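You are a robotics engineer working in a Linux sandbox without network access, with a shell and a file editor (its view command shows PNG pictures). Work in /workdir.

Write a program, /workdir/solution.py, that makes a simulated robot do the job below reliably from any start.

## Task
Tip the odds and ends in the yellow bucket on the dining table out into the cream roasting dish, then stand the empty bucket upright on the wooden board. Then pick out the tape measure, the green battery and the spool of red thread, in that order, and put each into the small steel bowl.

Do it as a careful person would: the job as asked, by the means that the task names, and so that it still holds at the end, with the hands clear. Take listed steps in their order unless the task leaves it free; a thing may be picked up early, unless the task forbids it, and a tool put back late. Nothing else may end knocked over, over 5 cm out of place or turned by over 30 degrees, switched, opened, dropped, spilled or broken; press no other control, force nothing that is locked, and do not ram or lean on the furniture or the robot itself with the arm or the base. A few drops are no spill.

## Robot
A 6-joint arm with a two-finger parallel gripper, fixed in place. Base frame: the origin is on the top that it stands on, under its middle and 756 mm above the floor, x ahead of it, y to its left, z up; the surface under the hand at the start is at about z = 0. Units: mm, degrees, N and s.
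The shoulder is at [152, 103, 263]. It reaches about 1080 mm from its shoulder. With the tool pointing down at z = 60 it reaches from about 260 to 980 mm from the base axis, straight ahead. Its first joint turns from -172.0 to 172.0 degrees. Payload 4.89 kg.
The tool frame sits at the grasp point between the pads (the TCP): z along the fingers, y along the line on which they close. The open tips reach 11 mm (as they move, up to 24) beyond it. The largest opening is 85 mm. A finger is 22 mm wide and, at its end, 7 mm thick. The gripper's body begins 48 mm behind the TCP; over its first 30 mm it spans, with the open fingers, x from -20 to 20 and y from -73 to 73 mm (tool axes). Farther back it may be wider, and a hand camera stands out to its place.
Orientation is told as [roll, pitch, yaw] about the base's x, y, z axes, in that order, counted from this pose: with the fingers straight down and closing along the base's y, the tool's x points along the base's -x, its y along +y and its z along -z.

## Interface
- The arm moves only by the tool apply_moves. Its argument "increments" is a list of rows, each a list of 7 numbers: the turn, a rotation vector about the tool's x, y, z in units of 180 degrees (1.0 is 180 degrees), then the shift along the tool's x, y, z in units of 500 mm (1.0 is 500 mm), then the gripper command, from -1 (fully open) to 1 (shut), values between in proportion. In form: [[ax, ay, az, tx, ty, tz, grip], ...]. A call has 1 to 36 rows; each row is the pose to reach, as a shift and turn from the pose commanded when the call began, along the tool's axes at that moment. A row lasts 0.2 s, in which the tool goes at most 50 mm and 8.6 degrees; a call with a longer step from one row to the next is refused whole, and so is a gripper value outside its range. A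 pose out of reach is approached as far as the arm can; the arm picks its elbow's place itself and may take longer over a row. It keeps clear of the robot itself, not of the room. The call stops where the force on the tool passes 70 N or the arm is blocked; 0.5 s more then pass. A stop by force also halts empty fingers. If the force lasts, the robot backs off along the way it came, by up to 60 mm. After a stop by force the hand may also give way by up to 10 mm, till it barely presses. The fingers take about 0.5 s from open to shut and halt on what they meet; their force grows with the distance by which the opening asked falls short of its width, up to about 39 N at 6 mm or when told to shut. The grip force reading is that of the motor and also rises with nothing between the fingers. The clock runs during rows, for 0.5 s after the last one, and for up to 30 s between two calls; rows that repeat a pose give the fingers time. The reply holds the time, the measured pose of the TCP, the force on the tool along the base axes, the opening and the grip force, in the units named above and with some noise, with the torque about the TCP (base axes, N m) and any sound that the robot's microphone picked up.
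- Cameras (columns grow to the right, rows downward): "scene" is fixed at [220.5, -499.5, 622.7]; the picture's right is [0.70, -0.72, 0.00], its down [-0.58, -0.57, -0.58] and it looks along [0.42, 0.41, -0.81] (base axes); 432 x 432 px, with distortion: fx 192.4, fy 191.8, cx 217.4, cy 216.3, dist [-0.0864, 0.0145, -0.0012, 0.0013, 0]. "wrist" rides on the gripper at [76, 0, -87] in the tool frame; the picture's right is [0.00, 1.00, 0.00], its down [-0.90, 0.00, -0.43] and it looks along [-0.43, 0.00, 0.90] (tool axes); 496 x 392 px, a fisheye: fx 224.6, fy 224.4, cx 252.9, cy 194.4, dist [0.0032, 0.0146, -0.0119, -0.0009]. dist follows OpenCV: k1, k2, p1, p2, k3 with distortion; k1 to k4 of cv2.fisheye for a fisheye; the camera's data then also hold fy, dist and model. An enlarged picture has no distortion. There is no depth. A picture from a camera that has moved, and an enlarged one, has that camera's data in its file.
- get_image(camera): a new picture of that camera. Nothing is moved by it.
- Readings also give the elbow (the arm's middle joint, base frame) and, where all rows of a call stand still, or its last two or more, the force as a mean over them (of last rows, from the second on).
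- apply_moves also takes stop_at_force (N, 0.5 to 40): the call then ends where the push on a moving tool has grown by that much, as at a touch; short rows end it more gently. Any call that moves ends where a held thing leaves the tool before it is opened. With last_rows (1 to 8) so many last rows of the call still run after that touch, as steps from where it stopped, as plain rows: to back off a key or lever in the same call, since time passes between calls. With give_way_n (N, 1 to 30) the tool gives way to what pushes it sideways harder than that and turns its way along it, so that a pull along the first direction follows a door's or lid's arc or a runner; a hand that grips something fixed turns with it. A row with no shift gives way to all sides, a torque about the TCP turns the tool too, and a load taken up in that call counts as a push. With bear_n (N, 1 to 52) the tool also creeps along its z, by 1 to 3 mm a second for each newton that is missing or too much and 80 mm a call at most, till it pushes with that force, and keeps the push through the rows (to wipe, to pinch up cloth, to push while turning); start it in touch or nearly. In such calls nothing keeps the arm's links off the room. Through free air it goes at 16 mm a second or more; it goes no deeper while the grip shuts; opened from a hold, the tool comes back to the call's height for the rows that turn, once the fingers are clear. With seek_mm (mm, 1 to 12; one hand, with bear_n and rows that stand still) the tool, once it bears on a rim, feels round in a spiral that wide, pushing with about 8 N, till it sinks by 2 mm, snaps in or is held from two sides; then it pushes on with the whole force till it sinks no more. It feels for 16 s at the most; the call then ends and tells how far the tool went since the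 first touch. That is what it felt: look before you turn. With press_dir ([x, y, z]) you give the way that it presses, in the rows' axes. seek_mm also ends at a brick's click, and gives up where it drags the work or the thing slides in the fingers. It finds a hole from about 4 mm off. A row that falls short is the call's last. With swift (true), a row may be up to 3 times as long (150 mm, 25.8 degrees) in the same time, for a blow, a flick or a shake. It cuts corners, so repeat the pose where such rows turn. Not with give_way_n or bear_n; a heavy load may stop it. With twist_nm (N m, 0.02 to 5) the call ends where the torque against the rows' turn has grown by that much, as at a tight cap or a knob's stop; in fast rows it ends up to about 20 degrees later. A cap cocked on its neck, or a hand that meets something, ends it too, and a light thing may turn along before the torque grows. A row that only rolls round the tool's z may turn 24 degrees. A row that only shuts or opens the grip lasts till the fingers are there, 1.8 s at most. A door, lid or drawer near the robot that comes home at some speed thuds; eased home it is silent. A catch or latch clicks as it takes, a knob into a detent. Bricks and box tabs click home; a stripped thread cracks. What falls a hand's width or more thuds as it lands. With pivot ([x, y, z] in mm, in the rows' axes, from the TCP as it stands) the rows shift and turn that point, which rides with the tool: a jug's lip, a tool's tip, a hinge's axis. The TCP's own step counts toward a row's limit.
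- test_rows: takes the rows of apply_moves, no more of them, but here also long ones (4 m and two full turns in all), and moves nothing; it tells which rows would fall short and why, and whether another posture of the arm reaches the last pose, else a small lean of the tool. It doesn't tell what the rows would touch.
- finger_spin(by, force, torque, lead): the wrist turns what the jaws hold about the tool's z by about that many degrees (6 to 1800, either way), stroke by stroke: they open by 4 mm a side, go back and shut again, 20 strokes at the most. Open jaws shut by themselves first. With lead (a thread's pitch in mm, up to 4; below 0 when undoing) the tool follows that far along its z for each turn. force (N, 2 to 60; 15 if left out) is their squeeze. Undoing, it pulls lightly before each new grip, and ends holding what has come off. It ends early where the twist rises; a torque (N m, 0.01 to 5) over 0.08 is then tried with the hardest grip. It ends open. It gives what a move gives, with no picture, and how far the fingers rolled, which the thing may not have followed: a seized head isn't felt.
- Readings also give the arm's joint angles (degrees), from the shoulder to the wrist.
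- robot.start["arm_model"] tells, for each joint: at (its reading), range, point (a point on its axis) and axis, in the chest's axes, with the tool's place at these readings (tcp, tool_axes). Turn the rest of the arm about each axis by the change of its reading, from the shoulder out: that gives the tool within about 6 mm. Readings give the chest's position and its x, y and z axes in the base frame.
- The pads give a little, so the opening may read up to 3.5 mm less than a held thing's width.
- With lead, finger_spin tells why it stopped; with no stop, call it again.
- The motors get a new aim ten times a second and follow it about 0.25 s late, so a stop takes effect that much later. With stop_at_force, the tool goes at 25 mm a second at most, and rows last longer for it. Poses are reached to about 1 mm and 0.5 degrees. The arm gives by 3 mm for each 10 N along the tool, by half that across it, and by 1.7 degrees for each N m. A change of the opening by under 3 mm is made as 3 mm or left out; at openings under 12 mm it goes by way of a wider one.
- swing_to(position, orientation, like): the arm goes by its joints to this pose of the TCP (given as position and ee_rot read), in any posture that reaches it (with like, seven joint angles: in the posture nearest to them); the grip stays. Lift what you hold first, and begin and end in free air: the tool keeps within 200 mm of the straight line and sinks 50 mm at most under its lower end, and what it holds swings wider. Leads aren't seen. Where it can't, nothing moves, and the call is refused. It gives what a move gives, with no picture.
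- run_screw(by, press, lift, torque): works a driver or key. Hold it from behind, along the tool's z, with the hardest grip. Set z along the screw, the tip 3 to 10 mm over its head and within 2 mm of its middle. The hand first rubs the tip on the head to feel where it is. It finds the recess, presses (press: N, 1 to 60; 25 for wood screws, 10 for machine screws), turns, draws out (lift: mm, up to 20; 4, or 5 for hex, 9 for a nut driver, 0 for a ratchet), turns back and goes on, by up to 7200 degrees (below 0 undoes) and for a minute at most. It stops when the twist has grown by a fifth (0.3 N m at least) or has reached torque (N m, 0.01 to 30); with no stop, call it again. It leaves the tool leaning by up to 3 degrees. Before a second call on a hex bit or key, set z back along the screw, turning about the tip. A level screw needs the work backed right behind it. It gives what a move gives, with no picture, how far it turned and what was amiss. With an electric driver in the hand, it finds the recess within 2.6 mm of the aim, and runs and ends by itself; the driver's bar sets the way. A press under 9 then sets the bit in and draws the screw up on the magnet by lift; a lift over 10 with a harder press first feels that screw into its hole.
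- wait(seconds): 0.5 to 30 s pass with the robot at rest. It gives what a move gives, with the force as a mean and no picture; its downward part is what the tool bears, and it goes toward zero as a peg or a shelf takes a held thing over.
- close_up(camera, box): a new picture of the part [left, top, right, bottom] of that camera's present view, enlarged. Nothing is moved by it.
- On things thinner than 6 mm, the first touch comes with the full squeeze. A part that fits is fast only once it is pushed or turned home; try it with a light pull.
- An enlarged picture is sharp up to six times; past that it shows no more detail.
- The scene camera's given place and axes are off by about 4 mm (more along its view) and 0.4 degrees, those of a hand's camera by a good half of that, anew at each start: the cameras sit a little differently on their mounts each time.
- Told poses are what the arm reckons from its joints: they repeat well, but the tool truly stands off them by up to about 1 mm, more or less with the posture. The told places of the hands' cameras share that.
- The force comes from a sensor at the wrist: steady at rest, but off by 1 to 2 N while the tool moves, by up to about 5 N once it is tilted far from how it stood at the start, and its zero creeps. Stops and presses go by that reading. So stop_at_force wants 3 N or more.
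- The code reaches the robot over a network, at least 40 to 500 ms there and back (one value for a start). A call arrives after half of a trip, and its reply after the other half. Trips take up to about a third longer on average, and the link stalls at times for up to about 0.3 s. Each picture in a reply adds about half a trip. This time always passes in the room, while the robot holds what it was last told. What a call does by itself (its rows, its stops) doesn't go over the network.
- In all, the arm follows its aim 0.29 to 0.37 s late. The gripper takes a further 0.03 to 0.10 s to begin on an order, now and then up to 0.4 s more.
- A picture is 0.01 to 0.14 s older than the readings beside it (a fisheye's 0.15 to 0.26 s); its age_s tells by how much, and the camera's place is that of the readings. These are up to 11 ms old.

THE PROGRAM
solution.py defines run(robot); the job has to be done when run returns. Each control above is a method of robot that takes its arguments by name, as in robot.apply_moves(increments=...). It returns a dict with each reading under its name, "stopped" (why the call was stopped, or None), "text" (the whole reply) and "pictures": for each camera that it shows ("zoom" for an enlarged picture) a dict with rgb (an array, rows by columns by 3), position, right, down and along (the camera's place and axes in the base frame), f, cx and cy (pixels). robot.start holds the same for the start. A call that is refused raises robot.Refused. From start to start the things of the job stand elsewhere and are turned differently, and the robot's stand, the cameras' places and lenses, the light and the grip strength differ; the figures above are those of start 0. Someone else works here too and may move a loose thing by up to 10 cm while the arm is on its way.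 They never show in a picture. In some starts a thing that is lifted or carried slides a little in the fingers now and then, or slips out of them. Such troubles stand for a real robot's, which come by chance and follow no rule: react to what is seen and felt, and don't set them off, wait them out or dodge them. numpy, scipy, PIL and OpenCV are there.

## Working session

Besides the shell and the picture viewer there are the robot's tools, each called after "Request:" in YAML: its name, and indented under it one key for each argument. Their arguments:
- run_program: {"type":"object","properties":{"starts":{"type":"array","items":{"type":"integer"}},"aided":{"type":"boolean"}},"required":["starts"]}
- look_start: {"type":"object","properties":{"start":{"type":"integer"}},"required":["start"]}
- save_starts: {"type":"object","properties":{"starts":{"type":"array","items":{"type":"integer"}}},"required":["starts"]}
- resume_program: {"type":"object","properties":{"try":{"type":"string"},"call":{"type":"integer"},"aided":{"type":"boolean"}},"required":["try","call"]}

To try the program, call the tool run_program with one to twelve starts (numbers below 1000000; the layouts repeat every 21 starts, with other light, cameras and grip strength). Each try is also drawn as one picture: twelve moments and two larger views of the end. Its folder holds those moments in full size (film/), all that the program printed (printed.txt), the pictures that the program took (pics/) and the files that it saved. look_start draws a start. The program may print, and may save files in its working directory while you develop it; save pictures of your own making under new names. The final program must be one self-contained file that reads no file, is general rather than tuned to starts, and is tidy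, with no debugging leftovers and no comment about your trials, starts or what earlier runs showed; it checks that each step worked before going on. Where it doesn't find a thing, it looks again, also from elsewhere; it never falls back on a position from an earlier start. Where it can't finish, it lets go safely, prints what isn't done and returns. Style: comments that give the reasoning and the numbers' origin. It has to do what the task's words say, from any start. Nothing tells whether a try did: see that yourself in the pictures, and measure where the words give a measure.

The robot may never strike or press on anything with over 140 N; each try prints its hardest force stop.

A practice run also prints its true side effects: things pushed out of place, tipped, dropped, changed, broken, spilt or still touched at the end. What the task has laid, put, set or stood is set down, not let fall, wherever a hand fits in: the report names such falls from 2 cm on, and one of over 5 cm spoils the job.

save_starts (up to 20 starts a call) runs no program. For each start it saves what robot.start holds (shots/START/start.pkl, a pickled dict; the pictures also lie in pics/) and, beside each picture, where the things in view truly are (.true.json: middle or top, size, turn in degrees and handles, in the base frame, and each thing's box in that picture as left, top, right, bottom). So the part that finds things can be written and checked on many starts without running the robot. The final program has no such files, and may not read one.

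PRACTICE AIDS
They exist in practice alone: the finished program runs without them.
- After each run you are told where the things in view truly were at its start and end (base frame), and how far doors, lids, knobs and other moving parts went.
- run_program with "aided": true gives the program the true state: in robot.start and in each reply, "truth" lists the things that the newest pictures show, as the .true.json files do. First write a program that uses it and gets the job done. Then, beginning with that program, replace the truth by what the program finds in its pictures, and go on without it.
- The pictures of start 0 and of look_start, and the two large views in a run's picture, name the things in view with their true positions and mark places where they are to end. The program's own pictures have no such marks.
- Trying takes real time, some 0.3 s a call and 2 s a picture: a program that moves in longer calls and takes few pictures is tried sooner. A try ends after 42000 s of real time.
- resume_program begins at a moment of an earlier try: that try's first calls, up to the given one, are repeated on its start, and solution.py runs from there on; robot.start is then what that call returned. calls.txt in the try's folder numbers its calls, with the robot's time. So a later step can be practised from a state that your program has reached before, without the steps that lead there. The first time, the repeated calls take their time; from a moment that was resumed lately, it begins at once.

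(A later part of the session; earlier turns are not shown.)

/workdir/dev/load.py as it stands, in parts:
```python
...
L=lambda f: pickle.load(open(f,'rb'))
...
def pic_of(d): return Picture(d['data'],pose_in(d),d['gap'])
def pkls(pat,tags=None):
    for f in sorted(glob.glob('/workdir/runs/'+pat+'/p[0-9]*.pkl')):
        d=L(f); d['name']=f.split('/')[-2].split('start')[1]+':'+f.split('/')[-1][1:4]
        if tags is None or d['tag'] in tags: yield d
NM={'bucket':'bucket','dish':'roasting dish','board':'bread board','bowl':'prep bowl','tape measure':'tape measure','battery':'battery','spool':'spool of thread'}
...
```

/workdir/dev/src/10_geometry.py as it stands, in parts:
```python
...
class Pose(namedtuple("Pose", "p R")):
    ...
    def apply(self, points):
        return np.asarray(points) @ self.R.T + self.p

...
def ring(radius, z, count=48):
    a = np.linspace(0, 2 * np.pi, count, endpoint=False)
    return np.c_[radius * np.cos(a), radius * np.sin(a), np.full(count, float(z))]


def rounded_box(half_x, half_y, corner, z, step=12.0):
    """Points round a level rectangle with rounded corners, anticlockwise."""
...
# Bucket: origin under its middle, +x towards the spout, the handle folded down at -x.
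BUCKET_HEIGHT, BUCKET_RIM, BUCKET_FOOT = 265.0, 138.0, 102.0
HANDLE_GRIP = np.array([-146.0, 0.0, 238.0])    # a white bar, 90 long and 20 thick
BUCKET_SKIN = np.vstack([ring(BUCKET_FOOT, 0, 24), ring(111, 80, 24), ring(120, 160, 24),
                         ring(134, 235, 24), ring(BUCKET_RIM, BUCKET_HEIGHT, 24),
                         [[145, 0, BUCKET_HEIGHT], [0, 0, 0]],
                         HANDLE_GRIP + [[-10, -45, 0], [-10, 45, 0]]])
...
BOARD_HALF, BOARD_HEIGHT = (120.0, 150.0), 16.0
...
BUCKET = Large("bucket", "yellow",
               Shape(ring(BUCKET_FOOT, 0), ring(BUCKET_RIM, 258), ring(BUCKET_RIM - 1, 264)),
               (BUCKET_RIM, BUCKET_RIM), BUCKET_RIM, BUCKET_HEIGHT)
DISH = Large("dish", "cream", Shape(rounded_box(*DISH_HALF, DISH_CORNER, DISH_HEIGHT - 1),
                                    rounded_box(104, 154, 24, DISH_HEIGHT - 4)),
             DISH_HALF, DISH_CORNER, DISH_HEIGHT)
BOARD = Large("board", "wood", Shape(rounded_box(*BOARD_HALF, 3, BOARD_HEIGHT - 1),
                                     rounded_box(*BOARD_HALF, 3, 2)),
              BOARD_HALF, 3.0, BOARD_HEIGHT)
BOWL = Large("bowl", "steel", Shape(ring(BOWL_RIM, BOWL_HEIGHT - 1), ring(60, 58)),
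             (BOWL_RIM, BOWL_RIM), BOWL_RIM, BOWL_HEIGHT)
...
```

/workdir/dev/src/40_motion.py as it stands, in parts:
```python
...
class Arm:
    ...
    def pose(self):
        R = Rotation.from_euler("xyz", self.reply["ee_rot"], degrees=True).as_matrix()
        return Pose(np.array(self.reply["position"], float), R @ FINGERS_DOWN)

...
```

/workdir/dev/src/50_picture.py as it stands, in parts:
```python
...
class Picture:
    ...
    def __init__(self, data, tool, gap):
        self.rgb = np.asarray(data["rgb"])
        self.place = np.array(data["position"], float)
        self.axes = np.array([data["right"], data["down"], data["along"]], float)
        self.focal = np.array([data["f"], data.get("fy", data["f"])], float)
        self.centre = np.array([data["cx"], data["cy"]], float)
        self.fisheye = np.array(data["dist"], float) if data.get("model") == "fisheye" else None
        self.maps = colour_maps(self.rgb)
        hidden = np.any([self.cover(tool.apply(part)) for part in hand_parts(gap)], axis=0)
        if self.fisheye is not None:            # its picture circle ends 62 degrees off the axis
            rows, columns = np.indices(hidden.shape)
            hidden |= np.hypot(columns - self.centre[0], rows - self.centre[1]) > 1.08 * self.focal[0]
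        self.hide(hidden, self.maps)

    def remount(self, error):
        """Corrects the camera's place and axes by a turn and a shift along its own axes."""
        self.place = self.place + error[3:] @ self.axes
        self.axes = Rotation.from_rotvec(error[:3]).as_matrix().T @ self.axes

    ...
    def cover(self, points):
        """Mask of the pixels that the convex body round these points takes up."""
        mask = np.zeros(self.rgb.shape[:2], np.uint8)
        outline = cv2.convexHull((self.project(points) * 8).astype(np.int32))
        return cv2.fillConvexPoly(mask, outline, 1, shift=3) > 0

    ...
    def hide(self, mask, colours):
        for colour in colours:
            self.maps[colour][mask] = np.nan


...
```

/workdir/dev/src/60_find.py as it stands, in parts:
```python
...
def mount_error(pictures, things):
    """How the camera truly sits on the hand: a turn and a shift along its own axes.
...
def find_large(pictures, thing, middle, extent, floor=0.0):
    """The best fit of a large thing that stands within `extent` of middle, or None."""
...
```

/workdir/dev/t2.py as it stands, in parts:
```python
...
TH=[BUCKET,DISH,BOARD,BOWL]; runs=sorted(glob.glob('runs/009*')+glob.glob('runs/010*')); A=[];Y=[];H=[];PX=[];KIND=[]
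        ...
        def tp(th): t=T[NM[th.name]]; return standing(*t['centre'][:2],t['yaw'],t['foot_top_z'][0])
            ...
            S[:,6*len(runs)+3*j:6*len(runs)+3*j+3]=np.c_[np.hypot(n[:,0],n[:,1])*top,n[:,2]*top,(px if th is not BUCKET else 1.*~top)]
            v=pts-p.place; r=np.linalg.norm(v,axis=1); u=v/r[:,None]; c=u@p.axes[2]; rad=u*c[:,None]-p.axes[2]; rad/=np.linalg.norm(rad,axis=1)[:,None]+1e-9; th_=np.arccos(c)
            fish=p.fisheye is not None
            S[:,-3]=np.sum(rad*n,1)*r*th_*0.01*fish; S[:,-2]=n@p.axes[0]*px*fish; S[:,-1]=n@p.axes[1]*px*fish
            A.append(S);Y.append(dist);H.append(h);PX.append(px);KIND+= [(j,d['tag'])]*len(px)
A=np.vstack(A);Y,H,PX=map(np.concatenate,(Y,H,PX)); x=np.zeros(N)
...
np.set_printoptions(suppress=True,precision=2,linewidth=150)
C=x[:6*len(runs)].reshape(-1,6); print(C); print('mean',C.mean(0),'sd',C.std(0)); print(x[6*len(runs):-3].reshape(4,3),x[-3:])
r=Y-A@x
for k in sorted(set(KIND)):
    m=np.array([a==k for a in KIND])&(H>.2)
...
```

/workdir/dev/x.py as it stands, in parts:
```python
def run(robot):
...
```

```bash
cd /workdir && sed -i 's/th_=np.arccos(c)/th_=np.arccos(c.clip(-1,1))/' dev/t2.py && python3 dev/t2.py
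```

```text
[[-0.13  0.01 -0.05 -0.2  -1.67  3.61]
 [ 0.15  0.09 -0.12 -0.03  2.39 -0.95]
 [ 0.11  0.19 -0.06  1.97 -1.24 -0.94]
 [-0.41  0.14 -0.3  -2.31 -0.24 -2.15]
 [ 0.28 -0.04 -0.24 -0.94 -0.85  0.46]
 [-0.33 -0.14 -0.06  2.31 -1.41  2.08]
 [-0.15 -0.01  0.1  -0.53  3.6  -3.04]
 [-0.32 -0.1   0.01  2.89  2.33 -1.18]
 [-0.06 -0.01 -0.16  4.5   0.16 -0.28]
 [ 0.14 -0.23 -0.12  1.05 -1.03 -1.6 ]
 [-0.08  0.06  0.33 -1.33  0.15 -0.18]
 [-0.14  0.13 -0.13 -0.83  0.34 -0.02]
 [-0.34  0.12  0.13 -1.26 -0.63 -2.71]]
mean [-0.1   0.02 -0.05  0.41  0.14 -0.53] sd [0.21 0.12 0.16 1.91 1.58 1.77]
[[ 1.98  0.98  0.93]
 [-0.02  0.13  0.42]
 [ 0.25  2.15 -0.42]
 [-0.64  0.74  0.28]] [-0.06 -0.52 -0.22]
(0, 'above') 0.42 1.26 px; (0, 'bucket') -0.21 0.46 px; (0, 'survey') 0.05 0.35 px; (1, 'bucket') -0.03 0.26 px; (1, 'dish') -0.02 0.26 px; (1, 'items') 0.09 0.38 px; (1, 'survey') 0.00 0.16 px; (2, 'bucket') -0.05 0.11 px; (2, 'survey') 0.02 0.15 px; (3, 'bowl') -0.03 0.82 px; (3, 'bucket') -0.17 0.30 px; (3, 'dish') -0.03 0.28 px; (3, 'items') 0.15 0.44 px; (3, 'survey') -0.02 0.32 px; 
```

```bash
cd /workdir && sed -i 's/self.centre = np.array(\[data\["cx"\], data\["cy"\]\], float)/self.centre = np.array([data["cx"], data["cy"]]) - 0.5     # counted from the first pixel'"'"'s middle/' dev/src/50_picture.py && python3 - <<'E'
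s=open('/workdir/dev/t2.py').read()
s=s.replace("KIND=[]","KIND=[];NZ=[];TOP=[]").replace("A.append(S);","NZ.append(n[:,2]);TOP.append(pts[:,2]-tp(th).p[2]);A.append(S);")
s=s[:s.index("for k in sorted(set(KIND))")].replace("print(C); ","")+'''
NZ=np.concatenate(NZ);TOP=np.concatenate(TOP); r=Y-A[:,:6*len(runs)]@x[:6*len(runs)]; J=np.array([k[0] for k in KIND])
for j,th in enumerate(TH):
  for nm,sel in (('top',TOP>th.top-8),('low',TOP<4)):
    o=[]
    for lo in np.arange(-1,1,.2):
        m=(J==j)&sel&(NZ>=lo)&(NZ<lo+.2)&(H>.25)
        if m.sum()>20: o.append('%.1f:%.1f(%.1f)'%(lo+.1,np.median(r[m]),np.median(PX[m])))
    print(th.name,nm,*o)
pickle.dump({run[-2:]:np.r_[np.radians(c[:3]),c[3:]] for run,c in zip(runs,C)},open('dev/cal.pkl','wb'))
'''
open('/workdir/dev/t3.py','w').write(s)
E
python3 dev/t3.py
```

```text
mean [-0.01 -0.08 -0.05  0.56  0.18 -0.35] sd [0.21 0.12 0.16 1.9  1.62 1.76]
[[ 1.95  0.92  0.97]
 [-0.04  0.07  0.44]
 [ 0.21  2.13 -0.41]
 [-0.66  0.77  0.29]] [-0.08 -0.33 -0.01]
bucket top -0.1:1.7(1.7) 0.1:2.6(1.7) 0.3:2.8(1.9) 0.5:1.9(1.5) 0.7:1.9(2.3) 0.9:2.0(1.5)
bucket low -0.5:0.3(3.4) -0.3:0.7(3.0) -0.1:3.8(1.9)
dish top -0.7:1.4(3.5) -0.5:1.8(3.0) -0.3:1.6(2.8) -0.1:1.4(2.7) 0.1:0.6(2.8) 0.3:0.5(1.3) 0.5:0.5(1.4) 0.7:1.2(3.7) 0.9:1.0(1.5)
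dish low
board top 0.1:-0.5(2.8) 0.3:-0.6(2.9) 0.5:-0.7(3.3) 0.7:-1.2(3.7) 0.9:0.0(2.9)
board low -0.9:-6.2(2.4) -0.7:-4.0(2.2) -0.5:-1.7(2.0) -0.3:-1.9(2.9) -0.1:-1.0(2.9)
bowl top -0.9:1.1(3.0) -0.7:0.3(3.5) -0.5:-0.2(3.1) -0.3:0.3(3.0) -0.1:0.3(3.0) 0.1:-0.1(2.7) 0.3:-0.1(1.1) 0.5:0.1(3.1) 0.7:0.4(3.8) 0.9:0.9(3.7)
bowl low
```

```bash
cd /workdir && python3 - <<'E'
p='/workdir/dev/src/10_geometry.py'; s=open(p).read()
s=s.replace("265.0, 138.0, 102.0","265.0, 139.0, 103.0").replace("ring(BUCKET_RIM, 258), ring(BUCKET_RIM - 1, 264)","ring(BUCKET_RIM + 1, 258), ring(BUCKET_RIM, 265)")
s=s.replace("rounded_box(*BOARD_HALF, 3, 2)","rounded_box(118, 148, 3, BOARD_HEIGHT - 4)")
open(p,'w').write(s)
E
cat > dev/t2.py <<'E'
exec(open('/workdir/dev/load.py').read())
E=[]; CAL=L('dev/cal.pkl'); np.set_printoptions(suppress=True,precision=1,linewidth=150)
for run in sorted(glob.glob('runs/009*')+glob.glob('runs/010*')):
    D=list(pkls(run[5:])); S=[d for d in D if d['tag']=='survey']; P=[pic_of(d) for d in S]; T=S[-1]['truth']; o=[]
    def err(f,t): return np.hypot(*(f.pose.p-t['centre'])[:2])
    def test(e):
        r=[]
        for tag,th in (('bucket',BUCKET),('above',BUCKET),('dish',DISH),('items',DISH),('bowl',BOWL)):
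            ds=[d for d in D if d['tag']==tag and 'model' in d['data']]
            if not ds or (run[-2:] in('22','23') and tag=='bowl'): r.append(np.nan); continue
            d=ds[0]; p=pic_of(d); p.remount(e); t=d['truth'][NM[th.name]]
            r.append(err(find_large([p],th,np.array(t['centre']),60),t))
        return r
    tot=np.zeros(6); o=[test(tot)]
    for it in range(2):
        F={}
        for th in (BUCKET,DISH,BOARD):
            F[th]=find_large(P,th,np.array([550,-100]),650)
            if th is BUCKET and it==0:
                for p in P: p.hide(p.cover(F[th].pose.apply(BUCKET_SKIN)),('cream','wood','steel'))
        e=mount_error(P,[(th,f.pose) for th,f in F.items()]); tot+=e
        for p in P: p.remount(e)
        o.append(test(tot))
    o.append(test(CAL[run[-2:]]))
    E.append(o); print(run[-2:],tot[3:]-CAL[run[-2:]][3:],end=' ')
print(); print(np.nanmean(E,0),np.nanmax(E,0))
E
python3 dev/t2.py
```

```text
t0 [ 1.3  0.5 -0.2] 22 [-0.1 -3.7  0.1] 23 [-0.5 -1.7  0.1] 24 [ 0.1  1.1 -0.5] 25 [ 0.6  0.2 -1.2] 26 [-0.9  1.1  0.5] 27 [ 1.7 -1.2 -0.3] 28 [-0.3 -2.1  0.4] 29 [-2.2 -1.2 -0.2] 30 [ 0.2 -0.8 -0.5] 31 [ 3.2 -0.3 -0.4] 32 [ 0.6 -0.5  0.2] 34 [1.8 0.4 0.2] 
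[[2.7 3.5 3.  3.2 2. ]
 [1.7 2.6 1.9 1.8 1.5]
 [1.7 2.7 1.9 1.8 1.6]
 [0.7 2.1 1.1 1.2 0.7]] [[4.5 5.8 5.6 6.4 4.3]
 [3.4 4.5 3.7 5.6 3.2]
 [3.4 4.3 3.7 5.7 3.3]
 [2.5 4.1 3.  2.3 1.2]]
```

```bash
cd /workdir; ls dev dev/src; wc -l dev/src/*; cat dev/build.sh; cat dev/src/00_head.py dev/src/10_geometry.py
```

```text
dev:
build.sh
cal.pkl
collect.py
exp1.py
exp2.py
exp3.py
exp4.py
exp5.py
layouts.py
lib0.py
load.py
m.png
mont.py
see.py
sheet.png
sheet.py
sheet2.py
sheet_scene0.png
sheet_scene1.png
sheet_wrist0.png
sheet_wrist1.png
shim.py
src
t.py
t2.py
t3.py
x.py

dev/src:
00_head.py
10_geometry.py
20_arm.py
30_plan.py
40_motion.py
50_picture.py
60_find.py
   18 dev/src/00_head.py
  187 dev/src/10_geometry.py
  214 dev/src/20_arm.py
  246 dev/src/30_plan.py
   91 dev/src/40_motion.py
   83 dev/src/50_picture.py
  130 dev/src/60_find.py
  969 total
#!/bin/bash
# build.sh final | dev | FILE
cd /workdir
case $1 in
 final) cat dev/src/[0-9]*.py > solution.py;;
 dev) cat dev/src/[0-9]*.py dev/shim.py dev/devrun.py > solution.py;;
 *) cat dev/src/[0-9]*.py dev/shim.py $1 > solution.py;;
esac
python3 -m py_compile solution.py && wc -l solution.py
"""Tip the bucket out into the dish, stand it on the board, move three things into the bowl.

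Units are mm, degrees and N, in the robot's base frame (table top at z = 0) unless a
comment says otherwise. The sizes of the things are their measured outer sizes; where
they stand is always taken from this run's pictures.
"""
from collections import namedtuple

import cv2
import numpy as np
from scipy import ndimage, optimize, spatial
from scipy.spatial.transform import Rotation


class Unfinished(Exception):
    """A step failed and could not be put right."""


# ---------------------------------------------------------------- geometry

UP = np.array([0.0, 0.0, 1.0])
FINGERS_DOWN = np.diag([-1.0, 1.0, -1.0])       # the tool's axes where ee_rot reads zero


class Pose(namedtuple("Pose", "p R")):
    """A place p and a matrix R whose columns are the axes."""

    def apply(self, points):
        return np.asarray(points) @ self.R.T + self.p

    def local(self, points):
        return (np.asarray(points) - self.p) @ self.R

    def then(self, other):
        """The pose that `other`, given in this frame, has in the outer one."""
        return Pose(self.apply(other.p), self.R @ other.R)

    def inverse(self):
        return Pose(-self.p @ self.R, self.R.T)

    def shifted(self, by):
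        return Pose(self.p + by, self.R)

    @property
    def yaw(self):
        return np.degrees(np.arctan2(self.R[1, 0], self.R[0, 0]))


def turn(axis, angle):
    axis = np.asarray(axis, float)
    return Rotation.from_rotvec(axis / np.linalg.norm(axis) * np.radians(angle)).as_matrix()


def heading(angle):
    return np.array([np.cos(np.radians(angle)), np.sin(np.radians(angle)), 0.0])


def bearing(vector):
    return np.degrees(np.arctan2(vector[1], vector[0]))


def wrap(angle):
    return (angle + 180.0) % 360.0 - 180.0


def standing(x, y, yaw=0.0, z=0.0):
    return Pose(np.array([x, y, z], float), turn(UP, yaw))


def tilt_of(pose):
    return np.degrees(np.arccos(np.clip(pose.R[2, 2], -1, 1)))


def apart(a, b):
    """Level distance between two poses."""
    return float(np.hypot(*(a.p - b.p)[:2]))


def angle_between(a, b):
    return np.degrees(np.arccos(np.clip((np.trace(a.R.T @ b.R) - 1) / 2, -1, 1)))


def blend(a, b, share):
    step = Rotation.from_matrix(a.R.T @ b.R).as_rotvec()
    return Pose(a.p + (b.p - a.p) * share, a.R @ Rotation.from_rotvec(step * share).as_matrix())


def line(a, b, count):
    return [blend(a, b, s) for s in np.linspace(0, 1, count)]


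def stack(poses):
    return np.array([x.p for x in poses]), np.array([x.R for x in poses])


def ramp(values, zero, one):
    return np.clip((values - zero) / (one - zero), 0.0, 1.0)


def ring(radius, z, count=48):
    a = np.linspace(0, 2 * np.pi, count, endpoint=False)
    return np.c_[radius * np.cos(a), radius * np.sin(a), np.full(count, float(z))]


def rounded_box(half_x, half_y, corner, z, step=12.0):
    """Points round a level rectangle with rounded corners, anticlockwise."""
    knots = []
    for k, (sx, sy) in enumerate(((1, 1), (-1, 1), (-1, -1), (1, -1))):
        middle = np.array([sx * (half_x - corner), sy * (half_y - corner), z])
        knots += [middle + corner * heading(90 * k + a) for a in (0, 22.5, 45, 67.5, 90)]
    points = []
    for a, b in zip(knots, knots[1:] + knots[:1]):
        points += list(np.linspace(a, b, int(np.linalg.norm(b - a) / step) + 1, endpoint=False))
    return np.array(points)


def box_distance(points, half_x, half_y, corner=0.0):
    """Signed level distance from a rounded rectangle about the origin (below 0 inside)."""
    d = np.abs(points[..., :2]) - [half_x - corner, half_y - corner]
    return np.linalg.norm(np.maximum(d, 0), axis=-1) + np.minimum(d.max(-1), 0) - corner


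class Shape:
    """A convex body, given by points in its own frame."""

    def __init__(self, *points):
        hull = spatial.ConvexHull(np.vstack(points))
        self.corners = hull.points[hull.vertices]
        self.planes = np.unique(hull.equations.round(5), axis=0)
        # Each edge once, with the planes of its two faces.
        face, slot = np.nonzero(hull.neighbors > np.arange(len(hull.neighbors))[:, None])
        self.sides = hull.equations[np.c_[face, hull.neighbors[face, slot]]]
        self.edges = hull.points[hull.simplices[face[:, None], (slot[:, None] + [1, 2]) % 3]]
        self.radius = np.linalg.norm(self.corners, axis=1).max()

    def distance(self, points):
        """Distance from the body (below 0 inside); somewhat short of it off the edges."""
        return (points @ self.planes[:, :3].T + self.planes[:, 3]).max(-1)

    def outline(self, eye, count=72):
        """Points spread over the outline that is seen from `eye`, and the outward normals."""
        front = self.sides @ np.r_[eye, 1] > 0
        a, b = self.edges[front[:, 0] != front[:, 1]].transpose(1, 0, 2)
        normals = np.cross(a - eye, b - eye)
        seen = np.linalg.norm(normals, axis=1)
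        normals *= (np.sign(normals @ (eye - self.corners.mean(0))) / seen)[:, None]
        ends = np.cumsum(seen)
        places = (np.arange(count) + 0.5) * ends[-1] / count
        k = np.searchsorted(ends, places)
        return b[k] + (a - b)[k] * ((ends[k] - places) / seen[k])[:, None], normals[k]


# ---------------------------------------------------------------- the things

# Bucket: origin under its middle, +x towards the spout, the handle folded down at -x.
BUCKET_HEIGHT, BUCKET_RIM, BUCKET_FOOT = 265.0, 139.0, 103.0
HANDLE_GRIP = np.array([-146.0, 0.0, 238.0])    # a white bar, 90 long and 20 thick
BUCKET_SKIN = np.vstack([ring(BUCKET_FOOT, 0, 24), ring(111, 80, 24), ring(120, 160, 24),
                         ring(134, 235, 24), ring(BUCKET_RIM, BUCKET_HEIGHT, 24),
                         [[145, 0, BUCKET_HEIGHT], [0, 0, 0]],
                         HANDLE_GRIP + [[-10, -45, 0], [-10, 45, 0]]])
# Dish and board: origin under the middle, the long side along y.
DISH_HALF, DISH_CORNER, DISH_HEIGHT, DISH_FLOOR = (110.0, 160.0), 30.0, 60.0, 5.0
BOARD_HALF, BOARD_HEIGHT = (120.0, 150.0), 16.0
BOWL_RIM, BOWL_HEIGHT = 70.0, 61.0

# What is looked for: its name, its colour map, its shape, and the half sizes, corner radius
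# and height of its top.
Large = namedtuple("Large", "name colour shape half corner top")
BUCKET = Large("bucket", "yellow",
               Shape(ring(BUCKET_FOOT, 0), ring(BUCKET_RIM + 1, 258), ring(BUCKET_RIM, 265)),
               (BUCKET_RIM, BUCKET_RIM), BUCKET_RIM, BUCKET_HEIGHT)
DISH = Large("dish", "cream", Shape(rounded_box(*DISH_HALF, DISH_CORNER, DISH_HEIGHT - 1),
                                    rounded_box(104, 154, 24, DISH_HEIGHT - 4)),
             DISH_HALF, DISH_CORNER, DISH_HEIGHT)
BOARD = Large("board", "wood", Shape(rounded_box(*BOARD_HALF, 3, BOARD_HEIGHT - 1),
                                     rounded_box(118, 148, 3, BOARD_HEIGHT - 4)),
              BOARD_HALF, 3.0, BOARD_HEIGHT)
BOWL = Large("bowl", "steel", Shape(ring(BOWL_RIM, BOWL_HEIGHT - 1), ring(60, 58)),
             (BOWL_RIM, BOWL_RIM), BOWL_RIM, BOWL_HEIGHT)

# The small things, with the origin in the middle. The tape's z stands on its faces and its
# flat side is at -y; the battery's and the spool's z is their axis. `mark` is the colour that
# gives each away, `outline` the shape as the pictures show it (the spool's is waisted).
Small = namedtuple("Small", "name mark colour shape outline")


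def cylinder(radius, length):
    return Shape(ring(radius, -length / 2, 24), ring(radius, length / 2, 24))


def tape_shape():
    square = [[side * x, y, 0] for side in (1, -1)
              for x, y in ((35, -8), (35, -28), (33.5, -31.5), (30, -33))]
    case = np.vstack([ring(31.5, 0, 32) + [0, 2, 0], square])
    return Shape(case + 13.5 * UP, case - 13.5 * UP, ring(27, 16, 8) + [0, 2, 0],
                 ring(27, -16, 8) + [0, 2, 0])


TAPE = Small("tape measure", "blue", "case", tape_shape(), tape_shape())
BATTERY = Small("battery", "green", "green", cylinder(7, 49), cylinder(7, 48))
SPOOL = Small("spool", "red", "reel", cylinder(15, 40), cylinder(13.7, 40))
SMALL_THINGS = (TAPE, BATTERY, SPOOL)           # in the order that the task gives
```

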